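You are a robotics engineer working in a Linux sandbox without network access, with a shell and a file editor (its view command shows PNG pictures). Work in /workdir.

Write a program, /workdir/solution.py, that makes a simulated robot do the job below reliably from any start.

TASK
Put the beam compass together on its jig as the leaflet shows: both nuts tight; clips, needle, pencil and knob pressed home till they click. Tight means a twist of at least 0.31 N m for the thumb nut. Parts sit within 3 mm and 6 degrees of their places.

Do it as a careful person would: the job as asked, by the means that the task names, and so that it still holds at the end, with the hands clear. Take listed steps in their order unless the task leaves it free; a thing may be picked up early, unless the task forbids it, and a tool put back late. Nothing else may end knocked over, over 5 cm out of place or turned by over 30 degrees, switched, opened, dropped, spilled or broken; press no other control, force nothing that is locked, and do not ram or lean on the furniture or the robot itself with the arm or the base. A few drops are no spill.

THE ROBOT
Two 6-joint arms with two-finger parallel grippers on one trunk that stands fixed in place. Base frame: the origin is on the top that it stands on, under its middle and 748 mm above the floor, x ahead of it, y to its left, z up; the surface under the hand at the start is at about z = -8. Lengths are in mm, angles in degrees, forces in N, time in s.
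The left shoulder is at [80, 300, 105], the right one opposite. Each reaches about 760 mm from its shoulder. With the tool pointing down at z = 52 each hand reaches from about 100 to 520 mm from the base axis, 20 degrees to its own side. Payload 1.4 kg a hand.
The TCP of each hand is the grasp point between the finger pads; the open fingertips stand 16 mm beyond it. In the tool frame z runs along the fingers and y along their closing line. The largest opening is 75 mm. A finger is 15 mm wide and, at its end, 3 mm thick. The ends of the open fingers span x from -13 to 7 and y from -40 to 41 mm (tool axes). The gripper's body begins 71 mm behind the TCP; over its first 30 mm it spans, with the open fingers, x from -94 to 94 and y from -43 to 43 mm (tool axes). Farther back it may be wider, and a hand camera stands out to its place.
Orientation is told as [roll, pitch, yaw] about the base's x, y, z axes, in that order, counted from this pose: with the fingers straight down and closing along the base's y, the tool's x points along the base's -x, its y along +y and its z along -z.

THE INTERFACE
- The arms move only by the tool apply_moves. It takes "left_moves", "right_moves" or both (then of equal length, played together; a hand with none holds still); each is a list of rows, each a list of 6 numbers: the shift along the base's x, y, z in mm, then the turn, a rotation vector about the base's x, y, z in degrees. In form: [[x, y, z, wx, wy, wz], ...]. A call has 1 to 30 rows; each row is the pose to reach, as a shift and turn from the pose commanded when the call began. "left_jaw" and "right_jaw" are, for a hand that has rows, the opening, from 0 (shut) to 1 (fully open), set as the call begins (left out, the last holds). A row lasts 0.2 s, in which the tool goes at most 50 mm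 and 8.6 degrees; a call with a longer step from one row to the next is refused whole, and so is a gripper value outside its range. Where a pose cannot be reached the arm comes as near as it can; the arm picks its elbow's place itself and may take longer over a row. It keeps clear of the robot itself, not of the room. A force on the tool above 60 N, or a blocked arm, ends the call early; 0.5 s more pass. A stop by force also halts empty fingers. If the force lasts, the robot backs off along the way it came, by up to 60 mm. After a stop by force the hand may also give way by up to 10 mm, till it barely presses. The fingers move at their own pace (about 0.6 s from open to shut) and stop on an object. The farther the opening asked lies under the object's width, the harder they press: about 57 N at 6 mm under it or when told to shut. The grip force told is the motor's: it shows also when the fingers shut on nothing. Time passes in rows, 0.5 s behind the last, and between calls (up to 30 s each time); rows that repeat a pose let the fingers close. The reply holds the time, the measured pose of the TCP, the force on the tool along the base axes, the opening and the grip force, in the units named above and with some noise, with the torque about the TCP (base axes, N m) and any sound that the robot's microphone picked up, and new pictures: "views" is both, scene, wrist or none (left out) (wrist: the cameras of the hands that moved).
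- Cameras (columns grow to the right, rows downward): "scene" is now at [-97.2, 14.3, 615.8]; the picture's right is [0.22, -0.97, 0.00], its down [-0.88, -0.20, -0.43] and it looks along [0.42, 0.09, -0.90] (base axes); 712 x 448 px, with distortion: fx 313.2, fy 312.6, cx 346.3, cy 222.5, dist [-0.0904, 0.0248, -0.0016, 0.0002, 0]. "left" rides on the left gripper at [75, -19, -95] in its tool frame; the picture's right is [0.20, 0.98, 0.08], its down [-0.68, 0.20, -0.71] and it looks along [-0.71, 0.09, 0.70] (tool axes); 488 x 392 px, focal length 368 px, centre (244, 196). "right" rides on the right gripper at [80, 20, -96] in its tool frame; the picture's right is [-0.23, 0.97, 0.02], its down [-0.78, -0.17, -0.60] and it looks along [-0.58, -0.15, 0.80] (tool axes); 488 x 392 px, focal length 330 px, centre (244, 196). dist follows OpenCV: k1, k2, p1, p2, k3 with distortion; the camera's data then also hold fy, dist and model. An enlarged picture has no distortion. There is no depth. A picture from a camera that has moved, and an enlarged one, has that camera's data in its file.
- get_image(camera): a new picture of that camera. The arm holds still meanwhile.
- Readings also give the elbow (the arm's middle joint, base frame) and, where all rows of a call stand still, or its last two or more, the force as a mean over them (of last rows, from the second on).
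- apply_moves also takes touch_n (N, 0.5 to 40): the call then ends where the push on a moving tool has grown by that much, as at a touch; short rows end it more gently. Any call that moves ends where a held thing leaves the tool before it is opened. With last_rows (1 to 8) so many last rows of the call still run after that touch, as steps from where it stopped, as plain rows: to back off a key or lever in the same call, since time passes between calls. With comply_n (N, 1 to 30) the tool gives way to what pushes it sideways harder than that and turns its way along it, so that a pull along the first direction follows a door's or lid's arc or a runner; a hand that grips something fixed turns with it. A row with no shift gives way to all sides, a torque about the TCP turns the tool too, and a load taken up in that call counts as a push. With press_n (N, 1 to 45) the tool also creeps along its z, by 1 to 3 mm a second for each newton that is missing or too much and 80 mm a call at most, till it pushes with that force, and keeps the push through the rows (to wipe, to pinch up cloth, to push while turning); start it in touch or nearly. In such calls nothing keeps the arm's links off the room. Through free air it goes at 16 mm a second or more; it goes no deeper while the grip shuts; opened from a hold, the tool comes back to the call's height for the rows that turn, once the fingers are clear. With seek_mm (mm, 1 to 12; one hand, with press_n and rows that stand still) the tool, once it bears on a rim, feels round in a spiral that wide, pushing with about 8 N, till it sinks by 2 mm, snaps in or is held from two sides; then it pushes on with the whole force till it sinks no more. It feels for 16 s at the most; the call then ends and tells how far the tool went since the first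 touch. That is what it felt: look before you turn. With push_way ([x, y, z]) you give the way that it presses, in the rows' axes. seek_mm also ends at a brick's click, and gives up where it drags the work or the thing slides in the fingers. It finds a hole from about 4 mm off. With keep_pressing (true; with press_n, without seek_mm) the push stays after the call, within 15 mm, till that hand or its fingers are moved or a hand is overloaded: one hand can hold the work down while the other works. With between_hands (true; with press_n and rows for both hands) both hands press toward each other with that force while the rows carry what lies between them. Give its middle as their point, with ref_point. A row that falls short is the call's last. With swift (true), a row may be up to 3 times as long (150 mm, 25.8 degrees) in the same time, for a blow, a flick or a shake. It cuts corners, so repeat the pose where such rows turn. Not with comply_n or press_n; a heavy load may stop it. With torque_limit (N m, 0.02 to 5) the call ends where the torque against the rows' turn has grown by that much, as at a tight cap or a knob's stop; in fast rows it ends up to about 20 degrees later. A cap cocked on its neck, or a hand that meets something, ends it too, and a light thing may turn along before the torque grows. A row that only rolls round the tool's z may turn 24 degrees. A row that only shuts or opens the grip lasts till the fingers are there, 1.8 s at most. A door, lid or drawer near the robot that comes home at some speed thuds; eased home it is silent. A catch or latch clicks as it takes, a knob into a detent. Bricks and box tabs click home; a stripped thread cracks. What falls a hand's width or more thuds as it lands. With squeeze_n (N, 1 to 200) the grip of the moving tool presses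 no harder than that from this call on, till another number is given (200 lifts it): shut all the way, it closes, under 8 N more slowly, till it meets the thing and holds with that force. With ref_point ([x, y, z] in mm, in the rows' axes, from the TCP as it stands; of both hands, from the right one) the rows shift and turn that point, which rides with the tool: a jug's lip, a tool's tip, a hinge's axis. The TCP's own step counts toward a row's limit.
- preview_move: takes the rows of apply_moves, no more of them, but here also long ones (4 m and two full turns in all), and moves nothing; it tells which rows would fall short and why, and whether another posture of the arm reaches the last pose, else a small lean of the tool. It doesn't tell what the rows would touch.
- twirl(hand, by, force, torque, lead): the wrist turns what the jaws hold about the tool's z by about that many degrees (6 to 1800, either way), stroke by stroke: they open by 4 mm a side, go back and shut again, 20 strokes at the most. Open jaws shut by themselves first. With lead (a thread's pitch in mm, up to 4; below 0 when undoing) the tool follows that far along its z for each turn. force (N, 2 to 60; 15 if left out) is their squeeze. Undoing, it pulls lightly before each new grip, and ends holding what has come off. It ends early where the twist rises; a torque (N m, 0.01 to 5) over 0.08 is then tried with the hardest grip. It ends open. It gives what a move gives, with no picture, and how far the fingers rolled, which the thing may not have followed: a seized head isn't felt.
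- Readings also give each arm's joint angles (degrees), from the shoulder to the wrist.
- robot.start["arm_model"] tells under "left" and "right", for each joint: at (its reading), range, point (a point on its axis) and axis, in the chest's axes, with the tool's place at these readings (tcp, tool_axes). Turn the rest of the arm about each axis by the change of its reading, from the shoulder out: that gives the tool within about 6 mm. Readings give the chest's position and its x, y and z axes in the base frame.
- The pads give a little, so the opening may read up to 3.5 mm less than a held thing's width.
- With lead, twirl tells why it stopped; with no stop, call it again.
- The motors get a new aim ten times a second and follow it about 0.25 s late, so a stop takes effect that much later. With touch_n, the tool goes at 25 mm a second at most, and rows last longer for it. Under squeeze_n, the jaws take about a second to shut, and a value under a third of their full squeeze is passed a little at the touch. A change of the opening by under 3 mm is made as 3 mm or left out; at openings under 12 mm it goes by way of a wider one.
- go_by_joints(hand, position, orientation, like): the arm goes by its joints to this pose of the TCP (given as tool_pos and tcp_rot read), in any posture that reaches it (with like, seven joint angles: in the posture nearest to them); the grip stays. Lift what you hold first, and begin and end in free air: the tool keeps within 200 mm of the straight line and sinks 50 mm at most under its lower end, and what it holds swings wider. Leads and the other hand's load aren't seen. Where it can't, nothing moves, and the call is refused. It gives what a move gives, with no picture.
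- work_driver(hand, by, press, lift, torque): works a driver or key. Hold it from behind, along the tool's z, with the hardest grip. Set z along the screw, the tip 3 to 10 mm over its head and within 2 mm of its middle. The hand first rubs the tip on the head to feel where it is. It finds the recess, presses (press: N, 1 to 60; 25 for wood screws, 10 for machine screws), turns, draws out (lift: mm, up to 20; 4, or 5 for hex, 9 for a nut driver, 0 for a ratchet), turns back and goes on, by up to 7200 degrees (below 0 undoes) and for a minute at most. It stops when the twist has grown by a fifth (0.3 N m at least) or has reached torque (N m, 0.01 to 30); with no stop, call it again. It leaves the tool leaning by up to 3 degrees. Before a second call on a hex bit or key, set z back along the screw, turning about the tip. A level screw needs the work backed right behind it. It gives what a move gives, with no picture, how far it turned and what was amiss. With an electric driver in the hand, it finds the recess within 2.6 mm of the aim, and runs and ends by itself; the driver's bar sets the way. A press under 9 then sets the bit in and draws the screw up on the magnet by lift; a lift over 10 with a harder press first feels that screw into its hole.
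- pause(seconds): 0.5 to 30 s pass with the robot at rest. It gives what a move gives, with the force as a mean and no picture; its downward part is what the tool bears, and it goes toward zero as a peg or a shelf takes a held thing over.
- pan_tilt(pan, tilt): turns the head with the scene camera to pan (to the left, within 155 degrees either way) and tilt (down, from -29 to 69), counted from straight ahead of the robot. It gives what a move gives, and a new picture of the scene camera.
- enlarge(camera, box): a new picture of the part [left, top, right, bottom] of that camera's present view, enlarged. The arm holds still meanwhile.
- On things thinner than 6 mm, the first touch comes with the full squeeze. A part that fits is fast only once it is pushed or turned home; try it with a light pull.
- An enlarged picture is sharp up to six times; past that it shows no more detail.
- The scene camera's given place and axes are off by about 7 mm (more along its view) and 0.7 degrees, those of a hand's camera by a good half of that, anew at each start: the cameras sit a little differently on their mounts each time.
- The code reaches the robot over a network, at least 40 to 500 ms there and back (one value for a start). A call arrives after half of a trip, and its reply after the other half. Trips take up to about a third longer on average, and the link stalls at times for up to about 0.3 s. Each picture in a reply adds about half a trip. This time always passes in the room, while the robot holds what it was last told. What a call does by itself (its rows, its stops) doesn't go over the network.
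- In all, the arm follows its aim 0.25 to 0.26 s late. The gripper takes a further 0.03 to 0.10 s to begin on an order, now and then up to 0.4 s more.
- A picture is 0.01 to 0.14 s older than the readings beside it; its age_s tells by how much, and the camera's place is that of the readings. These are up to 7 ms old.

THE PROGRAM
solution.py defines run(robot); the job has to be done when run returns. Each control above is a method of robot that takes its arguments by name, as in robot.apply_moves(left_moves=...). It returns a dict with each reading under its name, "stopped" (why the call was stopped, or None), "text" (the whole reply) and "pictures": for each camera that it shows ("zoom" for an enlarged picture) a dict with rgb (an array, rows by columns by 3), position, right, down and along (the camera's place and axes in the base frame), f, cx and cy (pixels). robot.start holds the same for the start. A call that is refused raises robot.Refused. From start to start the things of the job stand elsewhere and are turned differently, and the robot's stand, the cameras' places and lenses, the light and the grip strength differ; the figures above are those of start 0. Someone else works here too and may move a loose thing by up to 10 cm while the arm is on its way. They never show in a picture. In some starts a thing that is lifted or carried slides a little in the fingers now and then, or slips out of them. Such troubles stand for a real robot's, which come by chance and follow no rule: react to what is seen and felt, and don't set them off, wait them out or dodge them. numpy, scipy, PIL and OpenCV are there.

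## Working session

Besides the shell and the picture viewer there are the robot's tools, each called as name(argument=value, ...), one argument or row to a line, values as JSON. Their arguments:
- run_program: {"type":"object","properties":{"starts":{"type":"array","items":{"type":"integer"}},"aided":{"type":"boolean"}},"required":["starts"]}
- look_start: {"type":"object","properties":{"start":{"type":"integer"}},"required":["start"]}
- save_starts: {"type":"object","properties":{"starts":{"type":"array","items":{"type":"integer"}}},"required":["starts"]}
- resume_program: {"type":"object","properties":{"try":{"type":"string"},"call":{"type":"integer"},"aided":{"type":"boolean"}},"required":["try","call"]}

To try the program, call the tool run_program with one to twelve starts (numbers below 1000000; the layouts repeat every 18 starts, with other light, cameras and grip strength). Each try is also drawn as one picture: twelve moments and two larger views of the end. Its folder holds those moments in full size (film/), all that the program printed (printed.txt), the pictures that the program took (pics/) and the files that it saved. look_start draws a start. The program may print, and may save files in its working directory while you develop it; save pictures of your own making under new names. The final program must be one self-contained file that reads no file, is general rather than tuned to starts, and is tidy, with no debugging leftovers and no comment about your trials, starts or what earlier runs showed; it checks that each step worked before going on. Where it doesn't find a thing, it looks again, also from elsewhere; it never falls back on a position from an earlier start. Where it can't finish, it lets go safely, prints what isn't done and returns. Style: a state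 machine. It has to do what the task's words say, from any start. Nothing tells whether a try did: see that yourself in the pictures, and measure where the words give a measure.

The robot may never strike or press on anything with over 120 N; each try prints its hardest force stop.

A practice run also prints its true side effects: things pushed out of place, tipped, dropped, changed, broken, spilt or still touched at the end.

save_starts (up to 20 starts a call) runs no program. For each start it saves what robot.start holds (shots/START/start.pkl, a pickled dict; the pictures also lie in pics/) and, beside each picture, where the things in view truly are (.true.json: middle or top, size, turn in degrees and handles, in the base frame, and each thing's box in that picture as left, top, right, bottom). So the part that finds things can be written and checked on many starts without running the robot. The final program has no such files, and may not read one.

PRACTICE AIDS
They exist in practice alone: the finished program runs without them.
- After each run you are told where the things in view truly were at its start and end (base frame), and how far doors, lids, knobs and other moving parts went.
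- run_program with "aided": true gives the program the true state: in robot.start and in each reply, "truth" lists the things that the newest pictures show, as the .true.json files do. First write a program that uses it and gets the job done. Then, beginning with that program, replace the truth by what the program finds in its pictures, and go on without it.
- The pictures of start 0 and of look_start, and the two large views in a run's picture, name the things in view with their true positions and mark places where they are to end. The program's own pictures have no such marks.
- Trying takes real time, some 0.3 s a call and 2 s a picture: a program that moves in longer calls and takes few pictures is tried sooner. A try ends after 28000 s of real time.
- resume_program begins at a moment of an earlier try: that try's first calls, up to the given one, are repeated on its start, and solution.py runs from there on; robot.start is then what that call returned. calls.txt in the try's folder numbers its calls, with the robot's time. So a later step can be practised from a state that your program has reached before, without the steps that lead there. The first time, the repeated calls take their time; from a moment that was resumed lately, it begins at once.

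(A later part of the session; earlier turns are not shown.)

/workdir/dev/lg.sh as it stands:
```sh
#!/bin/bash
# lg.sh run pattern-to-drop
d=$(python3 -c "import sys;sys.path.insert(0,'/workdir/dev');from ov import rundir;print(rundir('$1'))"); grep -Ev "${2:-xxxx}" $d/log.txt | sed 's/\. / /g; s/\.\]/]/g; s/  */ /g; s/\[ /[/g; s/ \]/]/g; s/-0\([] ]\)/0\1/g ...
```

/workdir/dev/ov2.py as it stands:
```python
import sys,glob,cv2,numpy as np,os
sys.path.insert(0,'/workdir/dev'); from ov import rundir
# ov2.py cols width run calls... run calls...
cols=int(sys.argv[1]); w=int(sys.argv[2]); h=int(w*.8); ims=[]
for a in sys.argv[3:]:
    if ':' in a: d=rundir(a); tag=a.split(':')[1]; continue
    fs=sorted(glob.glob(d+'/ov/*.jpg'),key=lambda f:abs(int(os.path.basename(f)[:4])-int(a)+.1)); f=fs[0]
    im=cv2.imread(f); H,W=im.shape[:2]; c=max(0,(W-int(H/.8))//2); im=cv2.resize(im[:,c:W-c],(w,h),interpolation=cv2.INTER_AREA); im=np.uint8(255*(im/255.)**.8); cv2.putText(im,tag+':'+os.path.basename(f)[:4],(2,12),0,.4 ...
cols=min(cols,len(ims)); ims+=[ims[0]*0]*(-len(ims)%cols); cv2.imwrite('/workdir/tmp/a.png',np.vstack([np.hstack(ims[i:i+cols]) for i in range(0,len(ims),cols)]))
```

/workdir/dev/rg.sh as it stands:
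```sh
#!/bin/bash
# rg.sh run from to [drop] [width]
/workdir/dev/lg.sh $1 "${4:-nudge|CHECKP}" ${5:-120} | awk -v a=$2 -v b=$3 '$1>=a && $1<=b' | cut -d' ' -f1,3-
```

View /workdir/runs/053_start225/film.png

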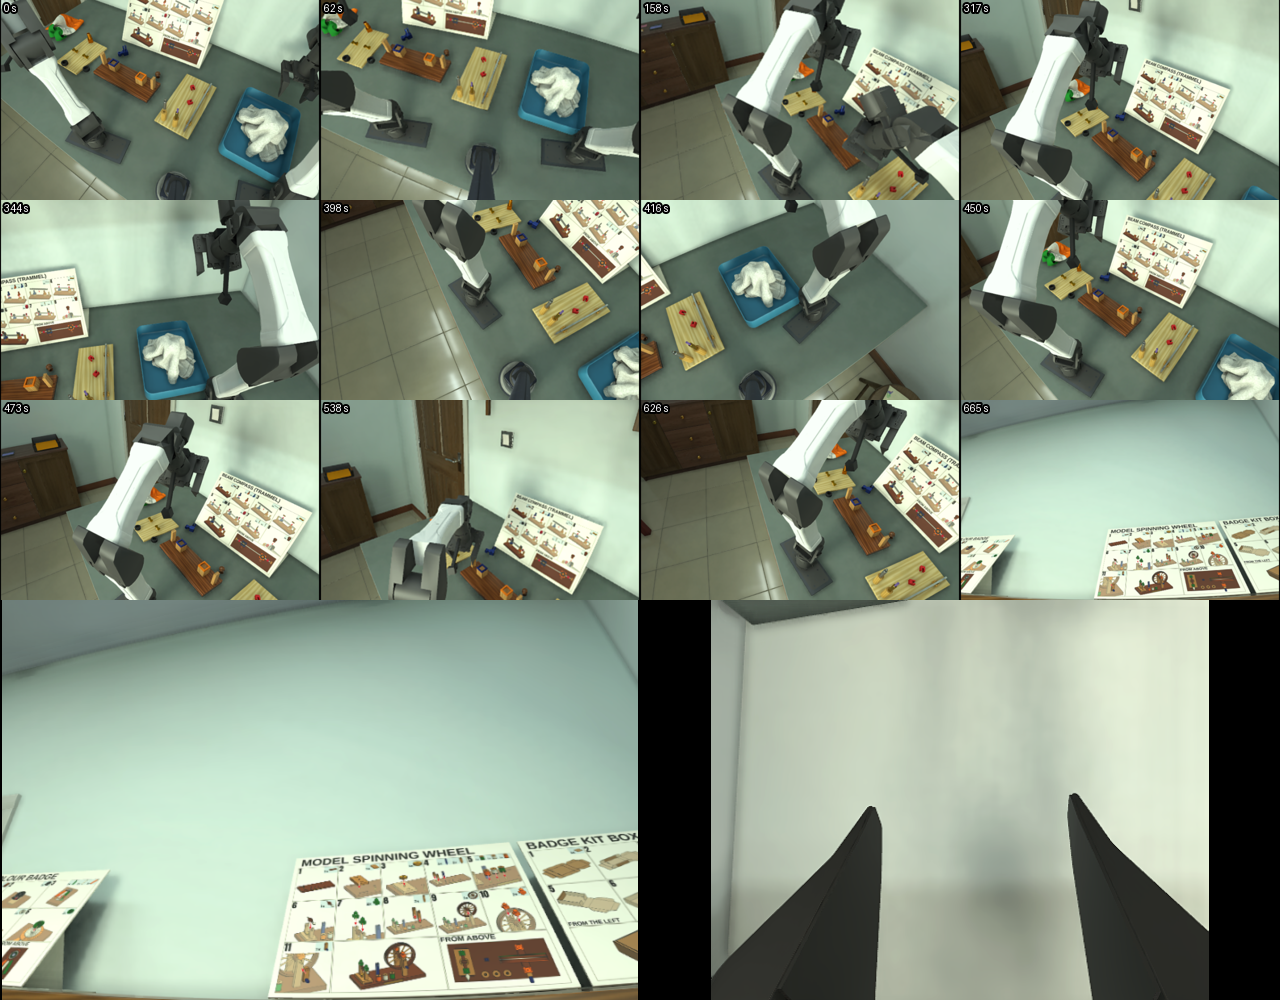

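```bash
cd /workdir && cat src/c_parts.py; cat dev/off.py; cat exp/why.py; ls runs/053_start225/ck
```

```text
# --------------------------------------------------------------------------- the kit, in mm at its nominal size

UPRIGHT = (0, 0, 0)
HOLDER_SEATS = [(-47.3, -117.1, 12), (3.2, -117.1, 12)]


def with_mirror(axis, *solids):
    return [*solids, *(solid.mirrored(axis) for solid in solids)]


def slab(xs, ys, zs, paint):
    """A board with eased upper edges."""
    return Solid([rectangle(xs, ys, zs[0]), rectangle(xs, ys, zs[1] - 0.85),
                  rectangle(xs - 0.85, (ys[0] + 0.85, ys[1] - 0.85), zs[1])], paint, rounded=True)


def jig_shape():
    solids = [slab(149.8, (-69.7, 39.5), (6.2, 21.8), "walnut")]
    solids += with_mirror(X, Solid([rectangle((130.7, 143.1), 9.9, 21.8), rectangle((130.7, 143.1), 9.9, 84),
                                    rectangle((135, 143.1), 9.9, 88)], "pine"))
    for x, paint in ((-75, "blue"), (75, "orange")):
        rim = (56.2, 63.2)
        solids += [box((x - 17.9, x + 17.9), 17.9, (21.8, 56.2), "pine"),
                   box((x - 17.9, x - 12.42), 12.42, rim, paint), box((x + 12.42, x + 17.9), 12.42, rim, paint),
                   *with_mirror(Y, box((x - 17.9, x + 17.9), (12.42, 17.9), rim, paint))]
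    return Shape(solids, spacing=1.2)


def head_shape(paint):
    def prong_ring(radius, z):
        angles = np.linspace(math.asin(3.2 / radius), math.pi - math.asin(3.2 / radius), 9)
        return np.c_[radius * np.cos(angles), radius * np.sin(angles), np.full(9, z)]

    prong = Solid([prong_ring(8.9, 21.5), prong_ring(8.9, 52.8), prong_ring(7.85, 55)], paint)
    return Shape([box(12, 12, (0, 21.5), paint), *with_mirror(Y, prong), box(5.9, (-25, -12), (9.4, 21.5), paint),
                  turned([(8.92, 3.2), (8.92, 21.5)], paint, (0, -30.1))],
                 [(circle(4.7, 21.5, (0, -30.1)), Z)], spacing=1)


def beam_shape():
    return Shape([box(130, 3, (0, 11.75), "steel"), box(104.5, 3, (11.75, 16), "steel"),
                  *with_mirror(X, box((119.45, 130), 3, (11.75, 16), "steel"))], spacing=0.8, most_per_edge=160)


def pad_shape():
    return Shape([box(9.15, 2.93, (0, 7.26), "brass"), *with_mirror(X, box((9.15, 16), 7, (0, 7.26), "brass"))],
                 spacing=0.7)


def nut_shape():
    return Shape([turned([(16, 0), (16, 14)], "black", sides=32)],
                 [(circle(9.33, 14, sides=32), Z), (circle(9.33, 0, sides=32), -Z)], spacing=0.8)


def clip_shape():
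    leg = Solid([rectangle(7, (4.46, 8), 0), rectangle(7, (3.26, 8), 1.2), rectangle(7, (3.26, 8), 10.1)], "red")
    return Shape([box(6.6, 7.8, (10.1, 19.8), "red"), *with_mirror(Y, leg)], spacing=0.7)


def sleeve(paint):
    return turned([(6, 52.6), (6, 95.6), (5, 96.6)], paint)


def needle_shape():
    return Shape([turned([(0.2, 0), (1.1, 11)], "mirror"), turned([(1.1, 11), (3.5, 18.8), (3.5, 52.6)], "mirror"),
                  sleeve("steel"), turned([(3.5, 96.6), (3.5, 107.4), (2.3, 108.6)], "steel")], spacing=1)


def pencil_shape():
    return Shape([turned([(0.2, 0), (3.4, 18.8)], "mirror"), turned([(3.4, 18.8), (3.4, 52.6)], "purple"), sleeve("brass"),
                  turned([(3.4, 96.6), (3.4, 118.5)], "purple")], spacing=1)


def knob_shape():
    return Shape([turned([(9.1, 0), (9.1, 12.9)], "brown"),
                  turned([(8.8, 12.9), (12, 16.1), (12, 24.2), (10, 27.8), (0.5, 29.5)], "brown", rounded=True)],
                 [(circle(4.7, 0), -Z)], spacing=0.8)


@dataclass
class Grip:
    """The jaws close along the axis on a point of a thing, and the fingertips reach so far beyond it.

    The flaw is the cost of a grip that holds less well."""
    point: tuple
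    axis: np.ndarray
    width: float
    reach: float
    flaw: float = 0


@dataclass(eq=False)
class Kind:
    """What is known of a sort of thing.

    rests: (turn, span) for each way in which it can lie, the span being the yaw after which it looks the same.
    twins: turns about its middle that leave it looking the same; a round thing also may spin about its z.
    stands: the turns in which it may be set down.
    crown: the piece that still shows when it stands in a holder.
    fittings: what stands on a board, drawn generously where its place varies.
    flat: its grips are on flat faces. stubby: it is about as long as wide, so that the jaws may close on it askew.
    """
    shape: Shape
    rests: list
    grips: list = field(default_factory=list)
    twins: list = field(default_factory=list)
    stands: tuple = (UPRIGHT,)
    crown: Shape = None
    fittings: Shape = None
    round: bool = False
    flat: bool = False
    stubby: bool = False
    scaled: bool = True

    def leanings(self):
        """The rests, and each of them propped up on one side."""
        tilt, rests = min(18, 450 / self.shape.radius), list(self.rests)
        for turn, span in self.rests:
            axes = {1: [X], 180: [X, Y], 360: [X, Y, -X, -Y]}[span] if self.grips else []
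            rests += [(rotation_vector(rotation(axis * tilt) @ rotation(turn)), 360) for axis in axes]
        return rests

    def resting(self, turn, yaw, spot, size):
        """The pose in which the thing, so turned, has its middle over the spot and its lowest point at that height."""
        axes = rotation(Z * yaw) @ rotation(turn)
        offset = axes @ self.shape.middle * (1, 1, 0) + Z * (self.shape.corners @ axes[2]).min()
        return frame(np.asarray(spot) - offset * size, axes)


def twins_of(kind, scale):
    middle = frame(kind.shape.middle * scale)
    turns = [frame(turn=Z * spin) @ frame(turn=turn)
             for turn in (UPRIGHT, *kind.twins) for spin in (range(0, 360, 15) if kind.round else (0,))]
    return np.array([middle @ turn @ inverse(middle) for turn in turns])


def nearest_twin(kind, pose, reference, scale):
    """Of the poses that look the same as this one, the one that is turned most like the reference."""
    middle, twins = frame(kind.shape.middle * scale), []
    for turn in (UPRIGHT, *kind.twins):
        twin = pose @ middle @ frame(turn=turn) @ inverse(middle)
        seen = twin[:3, :3].T @ reference[:3, :3]
        spin = math.degrees(math.atan2(seen[1, 0] - seen[0, 1], seen[0, 0] + seen[1, 1]))
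        twins.append(twin @ frame(turn=Z * spin * kind.round))
    return max(twins, key=lambda twin: np.sum(twin[:3, :3] * reference[:3, :3]))


def head_kind(paint):
    grips = [Grip((0, 0, 42), rotation(Z * yaw) @ Y, 17.8, 12) for yaw in range(-60, 61, 15)]
    grips += [Grip((0, 0, 42), X, 16.6, 12), Grip((0, 0, 15), X, 24, 6)]
    rests = [(UPRIGHT, 360), ((0, 90, 0), 360), ((0, -90, 0), 360), ((-92, 0, 0), 360), ((140, 0, 0), 360)]
    return Kind(head_shape(paint), rests, grips)


def pin_kind(shape):
    return Kind(shape, [(UPRIGHT, 1), ((90, 0, 0), 360)], [Grip((0, 0, 80), Y, 12, 10), Grip((0, 0, 80), Y, 12, 4, 2.5)],
                stands=((90, 0, 0),), crown=Shape(shape.solids[-2:], spacing=1), round=True)


def beam_board_kind():
    holders = [turned([(10.8, 8), (10.8, 64)], "pine", seat[:2]) for seat in HOLDER_SEATS]
    bores = [(circle(4.7, 64, seat[:2]), Z) for seat in HOLDER_SEATS]
    cradles = with_mirror(Y, box((36, 62), (75, 102), (8, 17), "pine"), box((36, 45), (75, 102), (17, 26), "pine"),
                          box((53, 62), (75, 102), (17, 26), "pine"))
    return Kind(Shape([slab(75, (-142.5, 142.5), (1, 8), "pine"), *holders], bores, spacing=1.5), [(UPRIGHT, 360)],
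                fittings=Shape(holders + cradles, spacing=20))


def head_board_kind(across, along):
    pad_rests = with_mirror(X, box((across / 2 - 11, across / 2 + 12), 11, (8, 16), "pine"))
    return Kind(Shape([slab(across, (-along, along), (1, 8), "pine")]), [(UPRIGHT, 180)],
                fittings=Shape(pad_rests, spacing=20))


JIG = Kind(jig_shape(), [(UPRIGHT, 360)])
BEAM_BOARD, HEAD_BOARD = beam_board_kind(), head_board_kind(75, 107)
LEAFLET = Kind(Shape([box(210, 148.5, (-3, 0), "paper")], spacing=5), [((60, 0, 0), 360)], scaled=False)
NEEDLE_HEAD, PENCIL_HEAD = head_kind("blue"), head_kind("orange")
BEAM = Kind(beam_shape(), [(UPRIGHT, 180), ((90, 0, 0), 360)],
            [Grip((x, 0, 9), Y, 6, 6.5) for x in range(-54, 55, 18)]
            + [Grip((x, 0, 8), Z, 16, 2, 2) for x in (-80, -65, -35, 35, 65, 80)], [(0, 0, 180)], flat=True)
PAD = Kind(pad_shape(), [(UPRIGHT, 180), ((90, 0, 0), 180)], [Grip((0, 0, 4.5), X, 32, 3.5)],
           [(0, 0, 180), (0, 180, 0), (180, 0, 0)], flat=True)
NUT = Kind(nut_shape(), [(UPRIGHT, 1), ((30, 0, 0), 360), ((90, 0, 0), 180)], [Grip((0, 0, 8), Y, 32, 5.5)],
           [(180, 0, 0)], round=True)
CLIP = Kind(clip_shape(), [((0, 90, 0), 360), ((90, 0, 0), 360), (UPRIGHT, 180), ((180, 0, 0), 180)],
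            [Grip((0, 0, 13), Y, 16, 4), Grip((0, 0, 14), X, 14, 3), Grip((0, 0, 10), Z, 20, 5, 2),
             Grip((0, 0, 3), Y, 16, 3.5, 3)], [(0, 0, 180)], (UPRIGHT, (0, 90, 0)), flat=True, stubby=True)
NEEDLE, PENCIL = pin_kind(needle_shape()), pin_kind(pencil_shape())
KNOB = Kind(knob_shape(), [((84, 0, 0), 360), (UPRIGHT, 1), ((180, 0, 0), 1)], [Grip((0, 0, 20), Y, 24, 7)],
            stands=(UPRIGHT, (84, 0, 0)), round=True, stubby=True)


# --------------------------------------------------------------------------- the robot's own body

FINGER_SECTIONS = (((-84, 6.3), (4.6, 28.6), -71), ((-54.75, 6.2), (2.57, 18.9), -39.5),
                   ((-29.5, 5.9), (0.61, 7.53), -11.55), ((-6.15, 5.84), (-0.2, 2.98), 14.5),
                   ((-4.6, 5), (0.5, 2.2), 15.8))
FINGERTIP, WIDEST_OPENING = 16.0, 75.0


def finger_solids(opening, side):
    rings = [(np.array(rectangle(*section)) + Y * opening / 2) * (1, side, 1) for section in FINGER_SECTIONS]
    return [Solid(pair, "black", rounded=True) for pair in zip(rings, rings[1:])]


FINGERS = {side: Shape(finger_solids(0, side), spacing=20) for side in (-1, 1)}
CAMERA_BODY = Shape([box(17, 17, (-30, -1), "black")], spacing=20)
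ARM_BODY = {
    1: Shape([box(40, 40, (-30, 300), "paper")], spacing=50),
    2: Shape([box((-30, 275), 38, (15, 95), "paper")], spacing=50),
    3: Shape([box((-35, 70), 35, (-105, 30), "black"), box((70, 103), 28, (-100, -46), "black")], spacing=50),
    6: Shape([box((-94, 14), 43, (-101, -71), "black"), turned([(33, -185), (33, -101)], "black", (-44, 0))],
             spacing=50),
}
ARM_PROBES = {2: np.array([(x, 0, 60, 48) for x in (60, 120, 180, 245)]),
              3: np.array([(20, 0, -65, 58), (82, 0, -72, 33)])}
MAST = Shape([turned([(55, -20), (55, 20)], "black", (20, 0)), box((-60, 48), 28, (0, 130), "black"),
              box((-220, 5), 28, (130, 700), "black")], spacing=100)
PEDESTAL = Shape([turned([(48, -125), (48, 43)], "black"), box(38, 102, (-125, -93), "black")], spacing=100)
# exec this: loads src and harness, gives load(run,call)
import glob,os,sys,types
os.chdir('/workdir/tmp')
for f in sorted(glob.glob('/workdir/src/*.py'))+['/workdir/dev/harness.py']: exec(compile(open(f).read(),f,'exec'))
sys.path.insert(0,'/workdir/dev'); from ov import rundir
def load(run,call):
    J=restore(f'{rundir(run)}/ck/{call}.pkl',None); return J
def picfile(r,n):
    d=rundir(r); C=[int(l.split()[0]) for l in open(d+'/calls.txt') if 'enlarge' in l]; P=sorted(int(f.split('_')[0]) for f in os.listdir(d+'/pics') if f.endswith('zoom.png'))
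    return f'{d}/pics/{P[C.index(n)-len(C)]:03d}_zoom' if n in C else None
def picture(J,r,n,cam):
    import json
    f=picfile(r,n)
    if not f: return None
    d=json.load(open(f+'.json')); d['rgb']=cv2.imread(f+'.png')[...,::-1].copy()
    if cam!='scene' and length(np.array(d['position'])-(J.link.tool(cam)@J.eyes.mount[cam])[:3,3])>3: return None
    return Picture(cam,d,J.eyes.white[cam],camera_pose(d) if cam=='scene' else J.eyes.mount[cam])
def at(r,n,cam):
    """The job from the last checkpoint, with the hand put where picture n was taken."""
    import json
    J=load(r,max(c for c in(int(f[:-4]) for f in os.listdir(rundir(r)+'/ck')) if c<=max(n,0)) if n>60 else sorted(int(f[:-4]) for f in os.listdir(rundir(r)+'/ck'))[1]); f=picfile(r,n)
    d=json.load(open(f+'.json')); d['rgb']=cv2.imread(f+'.png')[...,::-1].copy()
    for h in HANDS: J.belief.read_joints(h,joints_for(h,camera_pose(d)@inverse(J.eyes.mount[h]))[0] if h==cam else PARKED[h])
    return J,Picture(cam,d,J.eyes.white[cam],camera_pose(d) if cam=='scene' else J.eyes.mount[cam])
exec(open('/workdir/dev/off.py').read())
def why(J):
    B=J.belief; t=J.part; s=J.step; P=Planner(J.room,t,s.lift,J.attempt.shunned)
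    if t.carrier in HANDS: P.add_present_grip()
    O=P.options(P.pose@P.twins); G=P.options(J.assembly.seat(s)@P.twins); print(t.name,t.carrier,carry(inverse(J.room.table()),J.eyes.corners(t))[:,2].min().round(1),B.pose(t)[:3,3].round(),'up',B.pose(t)[2,:3].round(2))
    for side,h in enumerate(HANDS):
      for nm,Q in(('at',O),('goal',G)):
        o=[]
        for i in np.argsort(Q.costs[side].ravel())[:5*len(P.twins):len(P.twins)]:
            v,g=np.unravel_index(i,Q.costs[side].shape)
            if Q.costs[side,v,g]<np.inf:
                q=B.joints_to_reach(h,Q.tools[v,g])[0]; pr=J.room.hand_probes(h,P.widths[g]+8); gs=[J.room.gaps(h,q,pr,[ob],5)[0] for ob in P.obstacles]; k=np.argmin(gs); nmz=[x.name for x in J.things.values() if x.kind.shape is P.obstacles[k][0]]
                o.append(f"{Q.costs[side,v,g]:.0f}/{angle_between(Q.tools[v,g][:3,2],-Z):.0f}d/{gs[k]:.0f}{(nmz or ['fix'])[0][:8]}")
        print('  ',h,nm,*o)
for a in sys.argv[1:]:
    r,c=a.split('@'); c=int(c) if c else max(int(f[:-4]) for f in os.listdir(rundir(r)+'/ck')); print(a,end=' '); why(load(r,c))
110.pkl
120.pkl
132.pkl
146.pkl
148.pkl
165.pkl
175.pkl
191.pkl
193.pkl
199.pkl
211.pkl
217.pkl
234.pkl
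240.pkl
303.pkl
309.pkl
374.pkl
376.pkl
4.pkl
497.pkl
499.pkl
512.pkl
518.pkl
86.pkl
```

```bash
cd /workdir && ls runs/053_start225/ov | tr '\n' ' '; python3 dev/ov2.py 3 420 053:225 173 185 191 209 211 234
```

```text
0026.jpg 0027.jpg 0029.jpg 0035.jpg 0055.jpg 0057.jpg 0058.jpg 0059.jpg 0060.jpg 0075.jpg 0081.jpg 0082.jpg 0083.jpg 0084.jpg 0086.jpg 0091.jpg 0092.jpg 0095.jpg 0096.jpg 0100.jpg 0102.jpg 0105.jpg 0107.jpg 0110.jpg 0116.jpg 0117.jpg 0119.jpg 0120.jpg 0121.jpg 0123.jpg 0129.jpg 0130.jpg 0135.jpg 0136.jpg 0138.jpg 0140.jpg 0142.jpg 0145.jpg 0148.jpg 0149.jpg 0150.jpg 0152.jpg 0153.jpg 0155.jpg 0156.jpg 0158.jpg 0160.jpg 0162.jpg 0165.jpg 0166.jpg 0167.jpg 0172.jpg 0173.jpg 0178.jpg 0179.jpg 0181.jpg 0183.jpg 0185.jpg 0187.jpg 0190.jpg 0200.jpg 0201.jpg 0202.jpg 0209.jpg 0211.jpg 0219.jpg 0220.jpg 0221.jpg 0232.jpg 0234.jpg 0242.jpg 0243.jpg 0244.jpg 0301.jpg 0303.jpg 0310.jpg 0311.jpg 0312.jpg 0371.jpg 0377.jpg 0378.jpg 0379.jpg 0501.jpg 0502.jpg 0503.jpg 0510.jpg 0512.jpg 0520.jpg 0522.jpg 0523.jpg 0533.jpg 0535.jpg 
```

View /workdir/tmp/a.png

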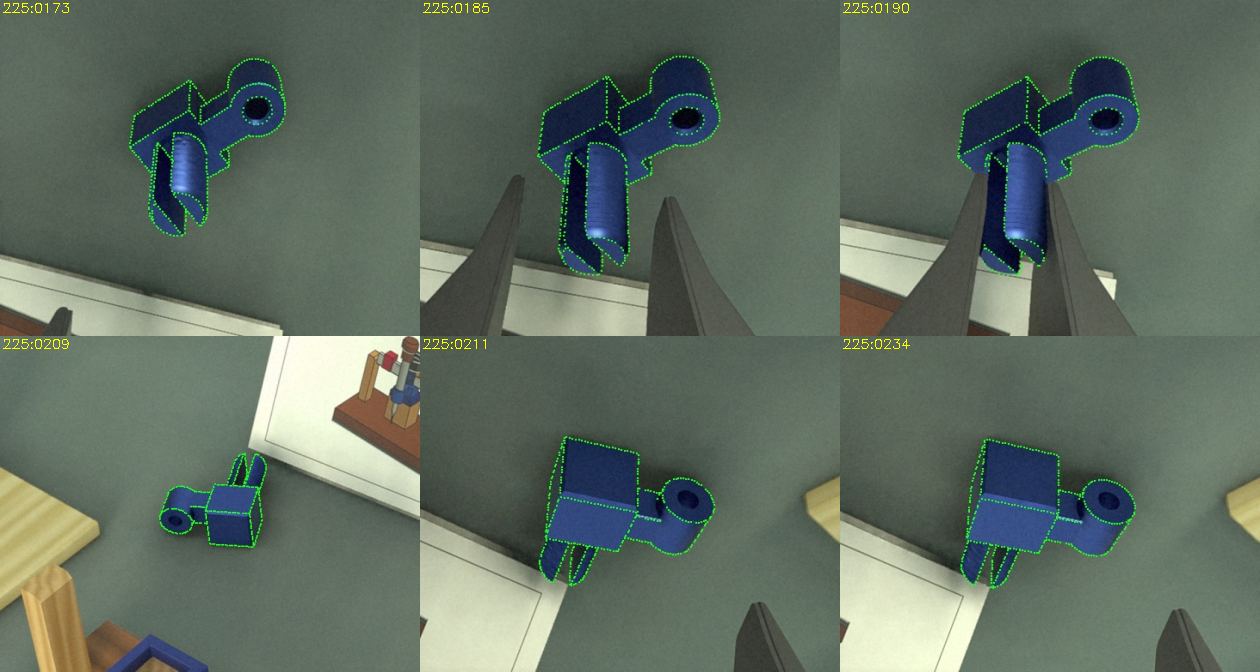

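```bash
cd /workdir && python3 exp/why.py 053:225@211 2>&1 | tail -8; dev/lg.sh 053:227 'miss|nudge|CHECK|see|dip|aim|exam|wind|push' 200 | awk '$1>700' | head -70
```

```text
053:225@211 needle head None -0.1 [508. 433.   0.] up [ 1.    0.   -0.01]
   left at 2/29d/-1jig 2/22d/0jig 2/26d/-3jig 2/26d/-5leaflet 2/33d/-6jig
   left goal 0/7d/2jig 0/8d/22jig 0/7d/22jig 0/7d/22jig 0/8d/22jig
   right at
   right goal 19/90d/-28jig 20/90d/-28jig 21/98d/-42jig 21/98d/-42jig 22/98d/-42jig
702 1331s CALL apply_moves {'swift': False} heard: snap
708 1343s PLAN clip 1 right insert cost 2.4 open 37 lean 31/0 cpu 0.7
710 1343s VERIFY clip 1 [1.5 0.1 -0.1 0.6 -0.6 0.5]
713 1356s tipped [-0.2 0.3 -0.1 -1.1 -0.2 0]
714 1356s tipped [-0.2 -0.8 1.1 -1 -0.1 0]
723 1393s PLAN clip 2 left set_down cost 49.6 open 37 lean 50/38 cpu 22.0
727 1393s PLAN clip 2 left set_down cost 50.9 open 32 lean 50/38 cpu 35.5
741 1453s TROUBLE take the clip 2 is not where it should be
748 1468s tipped [-0.1 0.1 0.3 -1.1 -0.5 0]
749 1468s tipped [-0.3 -1.1 1.2 -1 -0.1 0]
783 1534s PLAN clip 2 left set_down cost 58.1 open 37 lean 23/23 cpu 22.7
787 1534s PLAN clip 2 left set_down cost 57.5 open 41 lean 30/30 cpu 36.7
803 1594s PLAN clip 2 left set_down cost 48.9 open 0 lean 30/29 cpu 14.1
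826 1663s PLAN clip 2 right set_down cost 47.3 open 37 lean 44/45 cpu 11.9
828 1663s PLAN clip 2 right set_down cost 46.1 open 37 lean 44/45 cpu 9.4
836 1687s TROUBLE take the right hand does not get into place
843 1702s tipped [-0.1 0 0.6 -0.9 0 0]
844 1702s tipped [-0.3 -0.9 1.1 0 -0.1 0]
852 1730s CALL apply_moves {'swift': False, 'right_jaw': 0.6666666666666666} the right upper arm leant on something, up to 24 N
854 1730s PLAN clip 2 right set_down cost 51.6 open 44 lean 45/45 cpu 15.7
856 1730s PLAN clip 2 right set_down cost 51.8 open 44 lean 45/45 cpu 14.5
857 1748s CALL go_by_joints {'hand': 'right', 'position': [410.5, 113.4, 96.6], 'orientation': [31.3, 34.5, -24.3], 'like': [34.2, 55.8, 0.0, 46.4, 62.7, 46.8, 74.5]} the right upper arm leant on some
858 1750s CALL apply_moves {'swift': False, 'right_jaw': 0.6666666666666666} the right upper arm leant on something, up to 21 N
861 1755s CALL apply_moves {'swift': False, 'right_jaw': 0.5861333333333334} the right upper arm leant on something, up to 37 N | hardest press of base, trunk or arm so far: 37 N
863 1757s CALL apply_moves {'swift': False} the right upper arm leant on something, up to 37 N | hardest press of base, trunk or arm so far: 37 N
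865 1760s CALL apply_moves {'swift': False} the right upper arm leant on something, up to 36 N | hardest press of base, trunk or arm so far: 37 N
867 1762s CALL apply_moves {'swift': False} the right upper arm leant on something, up to 36 N | hardest press of base, trunk or arm so far: 37 N
868 1762s TROUBLE take the right hand does not get into place
869 1764s CALL go_by_joints {'hand': 'right', 'position': [412.9, 109.5, 57.6], 'orientation': [31.1, 34.6, -24.8], 'like': [33.7, 56.2, 0.0, 54.4, 54.6, 46.8, 74.3]} the right upper arm leant on some
870 1766s CALL apply_moves {'swift': False, 'right_jaw': 0.5866666666666667} the right upper arm leant on something, up to 25 N | hardest press of base, trunk or arm so far: 37 N
871 1769s CALL apply_moves {'swift': False} the right upper arm leant on something, up to 23 N | hardest press of base, trunk or arm so far: 37 N
872 1771s CALL apply_moves {'swift': False} hardest press of base, trunk or arm so far: 37 N
873 1777s CALL apply_moves {'swift': False} hardest press of base, trunk or arm so far: 37 N
874 1778s CALL go_by_joints {'hand': 'left', 'position': [314.3, 369.3, 354.9], 'orientation': [-0.1, -47.3, 15.3], 'like': [-15.3, -15.1, 0.0, 69.9, 77.9, 89.9, 0.0]} hardest press of base, trunk or 
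875 1778s tipped [-0.1 0 0.6 -0.7 0 0]
876 1778s tipped [-0.3 -0.9 1.1 -0.2 0.1 0]
883 1800s CALL go_by_joints {'hand': 'right', 'position': [314.5, -371.6, 356.2], 'orientation': [-0.6, -47.6, -14.7], 'like': [-15.7, -15.1, 0.0, 69.8, 77.7, 89.8, -0.7]} hardest press of base, trunk
884 1806s CALL apply_moves {'swift': False, 'right_jaw': 0.6666666666666666} hardest press of base, trunk or arm so far: 37 N
886 1806s PLAN clip 2 right set_down cost 56.2 open 37 lean 44/45 cpu 16.7
888 1806s PLAN clip 2 right set_down cost 55.4 open 37 lean 44/45 cpu 15.1
889 1826s CALL go_by_joints {'hand': 'right', 'position': [408.7, 110.0, 75.5], 'orientation': [2.4, 44.2, -64.7], 'like': [34.0, 50.7, 0.0, 61.2, 56.5, 47.0, 104.3]} hardest press of base, trunk or a
890 1828s CALL apply_moves {'swift': False, 'right_jaw': 0.6666666666666666} hardest press of base, trunk or arm so far: 37 N
893 1832s CALL apply_moves {'swift': False, 'right_jaw': 0.4928} hardest press of base, trunk or arm so far: 37 N
895 1834s CALL apply_moves {'swift': False} hardest press of base, trunk or arm so far: 37 N
897 1838s CALL apply_moves {'swift': False} hardest press of base, trunk or arm so far: 37 N
899 1840s CALL apply_moves {'swift': False} hardest press of base, trunk or arm so far: 37 N
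901 1843s CALL apply_moves {'swift': False} hardest press of base, trunk or arm so far: 37 N
902 1843s TROUBLE take the right hand does not get into place
903 1845s CALL go_by_joints {'hand': 'right', 'position': [411.7, 116.9, 30.9], 'orientation': [5.9, 44.6, -63.2], 'like': [34.6, 52.4, 0.0, 69.2, 42.9, 47.3, 106.3]} hardest press of base, trunk or a
904 1846s CALL apply_moves {'swift': False, 'right_jaw': 0.49333333333333335} hardest press of base, trunk or arm so far: 37 N
905 1849s CALL apply_moves {'swift': False} hardest press of base, trunk or arm so far: 37 N
906 1852s CALL apply_moves {'swift': False} hardest press of base, trunk or arm so far: 37 N
907 1858s CALL apply_moves {'swift': False} hardest press of base, trunk or arm so far: 37 N
908 1859s CALL go_by_joints {'hand': 'left', 'position': [314.4, 369.1, 354.9], 'orientation': [-0.1, -47.3, 15.2], 'like': [-15.3, -15.1, 0.0, 69.9, 77.9, 89.9, 0.0]} hardest press of base, trunk or 
909 1859s tipped [-0.1 0.1 0.7 -0.3 0 0]
910 1859s tipped [-0.2 -0.8 1.1 0.1 -0.6 0]
917 1879s CALL go_by_joints {'hand': 'left', 'position': [314.4, 368.9, 354.9], 'orientation': [-0.1, -47.3, 15.2], 'like': [-15.2, -15.1, 0.0, 69.9, 77.9, 89.9, 0.0]} hardest press of base, trunk or 
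918 1884s CALL apply_moves {'swift': False, 'left_jaw': 0.6666666666666666} hardest press of base, trunk or arm so far: 37 N
920 1884s PLAN clip 2 left set_down cost 56.1 open 32 lean 53/38 cpu 15.6
922 1884s PLAN clip 2 left set_down cost 56.0 open 32 lean 53/38 cpu 14.5
923 1903s CALL go_by_joints {'hand': 'left', 'position': [397.5, 144.5, 85.6], 'orientation': [-44.0, -37.5, -10.5], 'like': [6.2, 6.4, 0.0, 120.4, 19.2, 43.6, -4.9]} hardest press of base, trunk or a
924 1905s CALL apply_moves {'swift': False, 'left_jaw': 0.6666666666666666} hardest press of base, trunk or arm so far: 37 N
927 1909s CALL apply_moves {'swift': False, 'left_jaw': 0.42613333333333336} hardest press of base, trunk or arm so far: 37 N
929 1912s CALL apply_moves {'swift': False} hardest press of base, trunk or arm so far: 37 N
931 1914s CALL apply_moves {'swift': False, 'squeeze_n': 200, 'left_jaw': 0.0} hardest press of base, trunk or arm so far: 37 N
932 1917s CALL apply_moves {'swift': False} hardest press of base, trunk or arm so far: 37 N
932 1917s TROUBLE take the clip 2 is not where it should be
933 1918s CALL go_by_joints {'hand': 'left', 'position': [400.5, 131.6, 50.8], 'orientation': [-43.5, -37.4, -10.5], 'like': [8.6, 10.6, 0.0, 124.6, 8.9, 45.4, -2.1]} hardest press of base, trunk or a
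934 1920s CALL apply_moves {'swift': False, 'left_jaw': 0.0} hardest press of base, trunk or arm so far: 37 N
935 1922s CALL apply_moves {'swift': False} hardest press of base, trunk or arm so far: 37 N
```

```bash
cd /workdir && dev/rg.sh 053:227 715 836 'nudge|CHECKP|miss' 170 | head -90; python3 dev/ov2.py 4 400 053:227 716 722 735 740 782 795 802 811 815 825 833 835
```

```text
715 see scene jig True [0.90 e0.91 b0.92 c0.98 sh0.66 su1] d 0.0mm 0.0deg
716 see scene clip 2 True [0.70 e0.74 b0.79 c0.85 sh1.00 su0] d 0.2mm 0.0deg
722 see left jig True [0.86 e0.88 b0.88 c0.99 sh0.24 su5] d 2.2mm 0.3deg
722 see left beam board True [0.81 e0.81 b0.81 c1.00 sh0.68 su2] d 1.2mm 0.4deg
722 see left pencil head True [0.75 e0.76 b0.76 c0.99 sh0.30 su3] d 0.3mm 0.3deg
722 see left needle True [0.84 e0.85 b0.85 c1.00 sh0.57 su5] d 2.2mm 3.3deg
723 exam left clip 2 0.83 [169 -123 10] up [0 0 -1]
723 see left clip 2 True [0.82 e0.82 b0.83 c1.00 sh1.00 su0] d 0.0mm 0.0deg
723 exam settle clip 2 [0 0 0]
723 PLAN clip 2 left set_down cost 49.6 open 37 lean 50/38 cpu 22.0
727 PLAN clip 2 left set_down cost 50.9 open 32 lean 50/38 cpu 35.5
730 see left jig True [0.84 e0.86 b0.86 c1.00 sh0.24 su4] d 1.1mm 0.2deg
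730 see left beam board True [0.83 e0.83 b0.83 c1.00 sh0.68 su1] d 0.4mm 0.2deg
730 see left pencil head True [0.85 e0.86 b0.87 c0.99 sh0.31 su3] d 0.0mm 0.3deg
730 see left needle True [0.85 e0.85 b0.85 c1.00 sh0.57 su1] d 0.8mm 1.0deg
730 see left pad 2 None [0.69 e0.71 b0.71 c0.96 sh0.11 su2] d 0.0mm 0.0deg
731 see left clip 2 True [0.79 e0.80 b0.80 c1.00 sh1.00 su5] d 0.4mm 0.1deg
733 see left clip 2 True [0.78 e0.78 b0.79 c0.98 sh1.00 su1] d 0.7mm 0.1deg
735 see left clip 2 True [0.78 e0.79 b0.80 c0.98 sh1.00 su1] d 0.4mm 0.1deg
735 aim 2 0.4
737 see left clip 2 True [0.79 e0.80 b0.80 c0.98 sh1.00 su2] d 0.6mm 0.1deg
739 see left clip 2 True [0.81 e0.81 b0.82 c0.98 sh1.00 su0] d 0.2mm 0.0deg
739 aim 2 0.8
741 TROUBLE take the clip 2 is not where it should be
748 see scene jig True [0.89 e0.89 b0.89 c0.99 sh0.21 su0] d 0.0mm 0.0deg
748 see scene needle head True [0.73 e0.79 b0.87 c0.82 sh0.49 su1] d 0.1mm 0.3deg
748 see scene nut 1 True [0.83 e0.84 b0.86 c0.96 sh0.93 su0] d 0.3mm 1.4deg
748 tipped [-0.1 0.1 0.3 -1.1 -0.5 0]
749 see scene jig True [0.85 e0.87 b0.88 c0.96 sh0.16 su0] d 0.0mm 0.0deg
749 see scene pencil head True [0.83 e0.84 b0.85 c0.98 sh0.48 su0] d 0.0mm 0.1deg
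749 see scene nut 2 True [0.77 e0.80 b0.83 c0.93 sh1.00 su1] d 1.7mm 1.1deg
749 tipped [-0.3 -1.1 1.2 -1 -0.1 0]
750 see scene beam board True [0.89 e0.91 b0.91 c0.99 sh0.92 su5] d 4.5mm 0.6deg
751 see scene head board True [0.97 e0.97 b0.97 c1.00 sh1.00 su0] d 0.9mm 0.0deg
752 see scene jig True [0.90 e0.91 b0.92 c0.98 sh0.66 su2] d 0.0mm 0.0deg
753 exam scene clip 2 0.02 [305 141 97] up [-0.1 -0.1 1]
758 exam scene clip 2 0.66 [189 -134 13] up [0 0 -1]
759 exam scene clip 2 0 [220 -264 14] up [0 1 0]
760 exam scene clip 2 0 [264 -66 31] up [0 1 0]
761 exam scene clip 2 0 [88 -317 16] up [0 0 1]
762 exam scene clip 2 0.09 [229 226 18] up [0.3 0.9 0.2]
771 exam scene clip 2 0.04 [237 -203 24] up [0.2 0.9 -0.3]
772 exam scene clip 2 0.08 [433 -183 17] up [-0.1 -0.3 -0.9]
773 exam scene clip 2 -0.05 [236 170 13] up [0.4 0.9 0.1]
774 exam scene clip 2 -0.0 [258 -476 10] up [0.2 0.1 1]
776 exam scene clip 2 0 [237 491 14] up [0 1 0]
776 see scene clip 2 True [0.67 e0.72 b0.78 c0.83 sh1.00 su0] d 0.4mm 0.1deg
782 see left jig True [0.87 e0.87 b0.87 c1.00 sh0.15 su1] d 0.9mm 0.1deg
782 see left beam board True [0.73 e0.74 b0.74 c1.00 sh0.51 su4] d 3.0mm 0.1deg
782 see left pencil head None [0.85 e0.86 b0.86 c1.00 sh0.06 su4] d 0.0mm 0.0deg
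782 see left pencil None d 0.0mm 0.0deg
782 see left needle True [0.83 e0.85 b0.85 c0.96 sh0.42 su1] d 2.6mm 1.8deg
782 see left pad 2 None d 0.0mm 0.0deg
782 see left clip 1 None d 0.0mm 0.0deg
782 see left beam None [0.23 e0.40 b0.47 c0.05 sh0.03 su7] [0.41 e0.61 b0.70 c0.16 sh0.03 su0] d 0.0mm 0.0deg
783 exam left clip 2 0.89 [190 -135 10] up [0 0 -1]
783 see left clip 2 True [0.89 e0.89 b0.89 c0.99 sh0.81 su0] d 0.0mm 0.0deg
783 exam settle clip 2 [0 0.5 0.5]
783 PLAN clip 2 left set_down cost 58.1 open 37 lean 23/23 cpu 22.7
787 PLAN clip 2 left set_down cost 57.5 open 41 lean 30/30 cpu 36.7
790 see left jig True [0.87 e0.88 b0.88 c1.00 sh0.12 su2] d 1.1mm 0.1deg
790 see left beam board True [0.85 e0.85 b0.85 c1.00 sh0.44 su1] d 0.8mm 0.2deg
790 see left pencil head True [0.82 e0.84 b0.84 c1.00 sh0.10 su5] d 0.4mm 0.1deg
790 see left pencil True [0.91 e0.93 b0.94 c0.98 sh0.21 su2] d 4.1mm 0.8deg
790 see left needle True [0.88 e0.88 b0.88 c1.00 sh0.47 su1] d 0.5mm 0.9deg
790 see left pad 2 None d 0.0mm 0.0deg
790 see left clip 1 None d 0.0mm 0.0deg
790 see left beam None d 0.0mm 0.0deg
791 see left clip 2 True [0.86 e0.87 b0.88 c0.97 sh0.69 su0] d 0.1mm 0.2deg
793 see left clip 2 True [0.87 e0.89 b0.89 c0.96 sh0.57 su2] d 0.7mm 0.2deg
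793 aim 1 0.1
795 see left clip 2 True [0.84 e0.87 b0.87 c0.94 sh0.52 su1] d 0.6mm 0.1deg
797 see left clip 2 True [0.86 e0.88 b0.89 c0.93 sh0.49 su1] d 0.4mm 0.1deg
799 see left clip 2 True [0.84 e0.86 b0.87 c0.94 sh0.46 su0] d 0.1mm 0.0deg
799 aim 3 0.8
802 see left clip 2 True [0.67 e0.78 b0.79 c0.92 sh0.82 su28] d 3.7mm 2.1deg
803 PLAN clip 2 left set_down cost 48.9 open 0 lean 30/29 cpu 14.1
805 see left clip 2 True [0.75 e0.78 b0.79 c0.96 sh0.89 su7] d 1.0mm 0.5deg
806 see left jig True [0.92 e0.92 b0.92 c1.00 sh0.12 su1] d 0.3mm 0.2deg
808 see left jig True [0.97 e0.98 b0.98 c1.00 sh0.08 su0] d 0.3mm 0.1deg
808 aim 1 0.4
809 dip 7.9 7.2 [-2.9 0.9 -0.1]
812 see left clip 2 True [0.82 e0.82 b0.82 c0.99 sh1.00 su0] d 0.5mm 0.5deg
814 see scene beam board True [0.90 e0.91 b0.91 c1.00 sh0.96 su3] d 9.6mm 1.0deg
816 see scene head board True [0.88 e0.89 b0.89 c1.00 sh0.58 su4] d 1.7mm 0.8deg
818 see scene jig True [0.90 e0.91 b0.92 c0.97 sh0.64 su1] d 0.1mm 0.0deg
819 see scene clip 2 True [0.88 e0.89 b0.89 c0.98 sh0.25 su1] d 0.8mm 0.1deg
825 see right jig True [0.83 e0.86 b0.86 c0.95 sh0.24 su6] d 2.1mm 0.3deg
825 see right needle head None d 0.0mm 0.0deg
826 exam right clip 2 0.83 [406 126 11] up [0 0 -1]
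```

View /workdir/tmp/a.png

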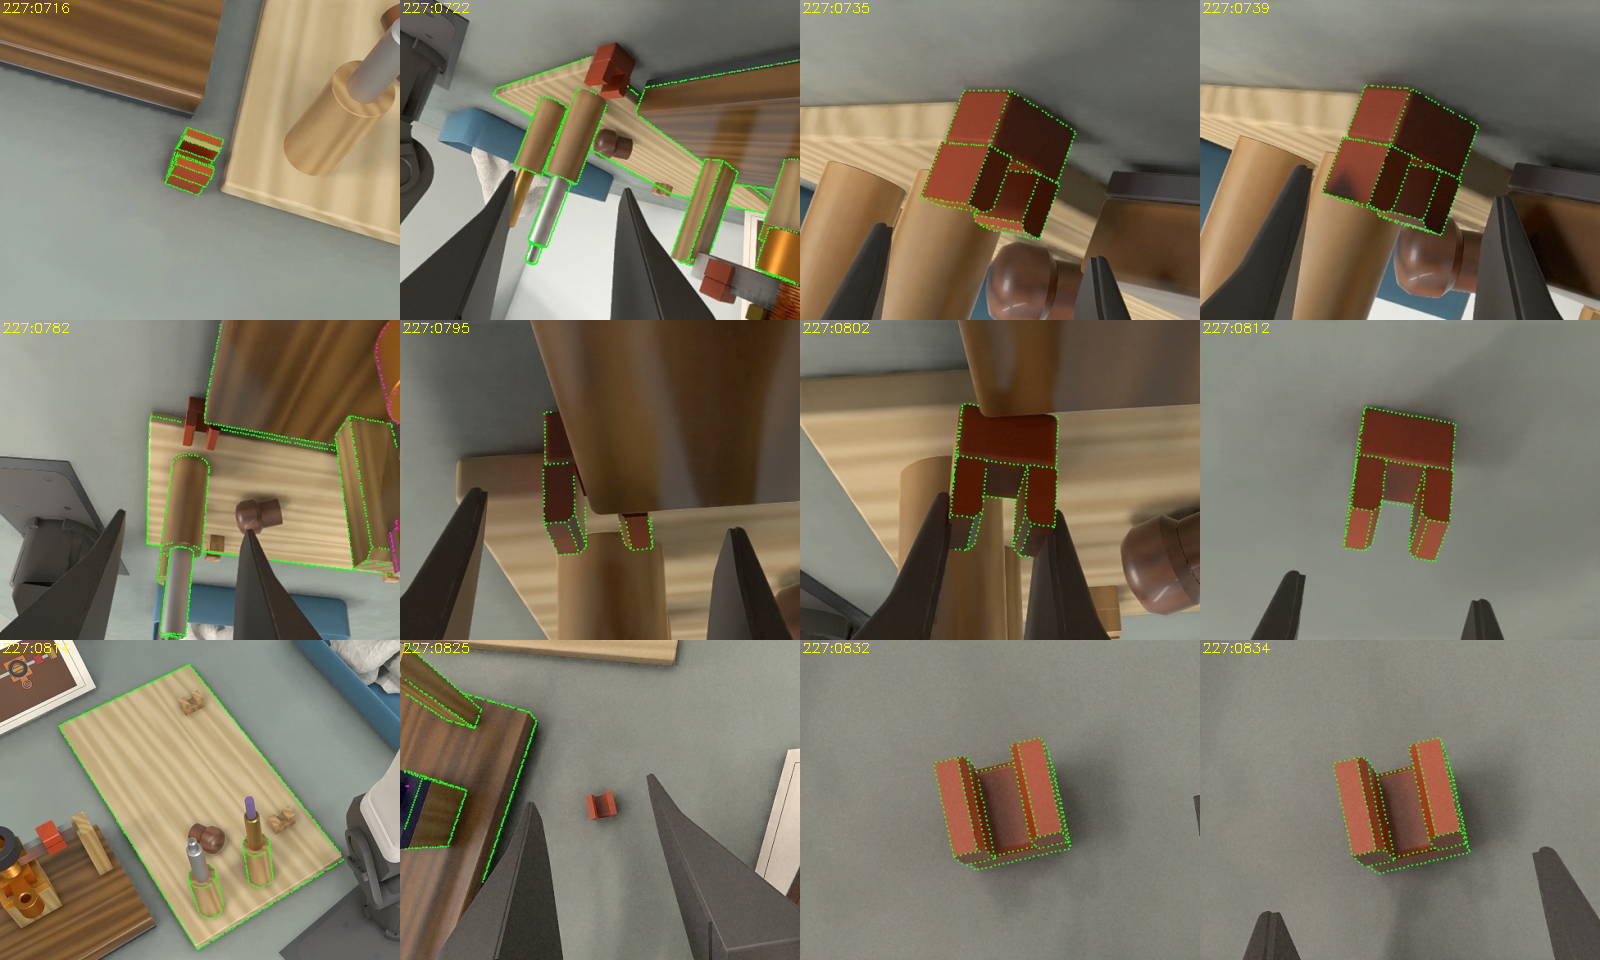

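```bash
cd /workdir && dev/rg.sh 053:227 826 1165 'nudge|CHECKP|CALL|see|exam|tipped|miss' 170 | head -60; dev/rg.sh 053:227 826 836 'CHECKP|see' 170; python3 dev/ov2.py 4 400 053:227 900 920 928 930 975 985 990 995
```

```text
826 PLAN clip 2 right set_down cost 47.3 open 37 lean 44/45 cpu 11.9
828 PLAN clip 2 right set_down cost 46.1 open 37 lean 44/45 cpu 9.4
834 aim 1 0.9
836 aim 1 8.8
836 TROUBLE take the right hand does not get into place
854 PLAN clip 2 right set_down cost 51.6 open 44 lean 45/45 cpu 15.7
856 PLAN clip 2 right set_down cost 51.8 open 44 lean 45/45 cpu 14.5
868 aim 4 5.7
868 TROUBLE take the right hand does not get into place
886 PLAN clip 2 right set_down cost 56.2 open 37 lean 44/45 cpu 16.7
888 PLAN clip 2 right set_down cost 55.4 open 37 lean 44/45 cpu 15.1
896 aim 2 0.9
902 aim 3 8.5
902 TROUBLE take the right hand does not get into place
920 PLAN clip 2 left set_down cost 56.1 open 32 lean 53/38 cpu 15.6
922 PLAN clip 2 left set_down cost 56.0 open 32 lean 53/38 cpu 14.5
928 aim 1 0.9
930 aim 1 0.2
932 TROUBLE take the clip 2 is not where it should be
955 PLAN clip 2 left set_down cost 56.6 open 37 lean 53/38 cpu 16.7
957 PLAN clip 2 left set_down cost 57.0 open 32 lean 53/37 cpu 14.8
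965 aim 2 0.5
967 aim 1 0.8
969 TROUBLE take the clip 2 is not where it should be
992 PLAN clip 2 left set_down cost 60.7 open 44 lean 48/37 cpu 16.7
994 PLAN clip 2 left set_down cost 60.6 open 44 lean 48/37 cpu 17.7
1000 aim 1 0.4
1002 aim 1 0.7
1004 TROUBLE take the clip 2 is not where it should be
1027 PLAN clip 2 left set_down cost 65.2 open 25 lean 45/45 cpu 22.0
1030 PLAN clip 2 right set_down cost 63.8 open 32 lean 50/38 cpu 21.3
1039 aim 2 0.6
1045 aim 3 0.7
1049 PLAN clip 2 right set_down cost 40.0 open 0 lean 50/36 cpu 7.2
1055 aim 1 0.7
1056 dip 8.0 6.1 [-1.3 -0.4 1.4]
1070 PLAN clip 2 left insert cost 20.0 open 41 lean 38/52 cpu 4.1
1072 PLAN clip 2 left insert cost 20.2 open 41 lean 38/52 cpu 2.6
1078 aim 1 1.0
1084 aim 3 0.3
1088 PLAN clip 2 left insert cost 11.5 open 0 lean 38/53 cpu 0.1
1102 aim 2 0.6
1103 dip 12.4 9.9 [-0.8 0.2 1.6]
1106 INSERT clip 2 [0.6 -0.2 5.7 -2.5 -0.2 -1]
1112 PLACE clip 2 [1.5 -0.1 1.6 -0.1 -0.1 0.2]
1114 VERIFY clip 2 [0.2 -0.3 1.7 0.6 0.6 0.3]
1123 aim 1 0.8
1127 aim 2 0.9
1128 PLAN clip 2 right insert cost 6.7 open 26 lean 23/0 cpu 0.6
1135 aim 1 0.3
1137 aim 1 0.6
1139 push r [0 3 -13] F [-1 -2 11] [0 0.1 0] d [-1.3 0.2 -1.4 -0.1 0.3 0.2] False
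1140 push l [0 0 -6] F [0 1 4] [0 0.1 0] d [-0.3 0.2 -0.9 0.1 0.2 0] False
1141 push r [0 3 -14] F [1 -1 13] [-0.3 0.1 0] d [-0.2 0 -0.3 0 0 0] False
1142 push l [0 0 -9] F [0 0 8] [0 0 0] d [0 0.3 -0.2 0.1 0 0] False
1143 push r [0 4 -16] F [0 -4 14] [-0.2 0.1 0] d [-0.2 0.2 -0.4 0 0 0] False
1144 push l [0 0 -12] F [-1 0 11] [-0.1 0 0] d [0.1 0.2 -0.5 0.1 0 0] False
1145 push r [1 4 -17] F [-1 -4 16] [-0.3 0.1 0] d [-0.2 0.2 -0.2 0 0.1 0] False
1146 push l [0 0 -15] F [1 0 15] [-0.1 0 0] d [-0.3 0.2 -0.4 0.1 0.1 0] False
1147 push r [1 4 -19] F [0 -3 18] [-0.2 0.1 0] d [-0.1 0.1 -0.1 0 0 0] False
826 exam right clip 2 0.83 [406 126 11] up [0 0 -1]
826 exam settle clip 2 [0 0 -0.1]
826 PLAN clip 2 right set_down cost 47.3 open 37 lean 44/45 cpu 11.9
828 PLAN clip 2 right set_down cost 46.1 open 37 lean 44/45 cpu 9.4
834 miss [-0.52 0.39 1.85 0.06 -0.05 -0.01] F [-6.9 -3.9 0.8]
834 aim 1 0.9
836 miss [-1.75 -3.13 8.75 0.41 -0.08 -0.64] F [-1 -3.4 4.1]
836 aim 1 8.8
836 TROUBLE take the right hand does not get into place
```

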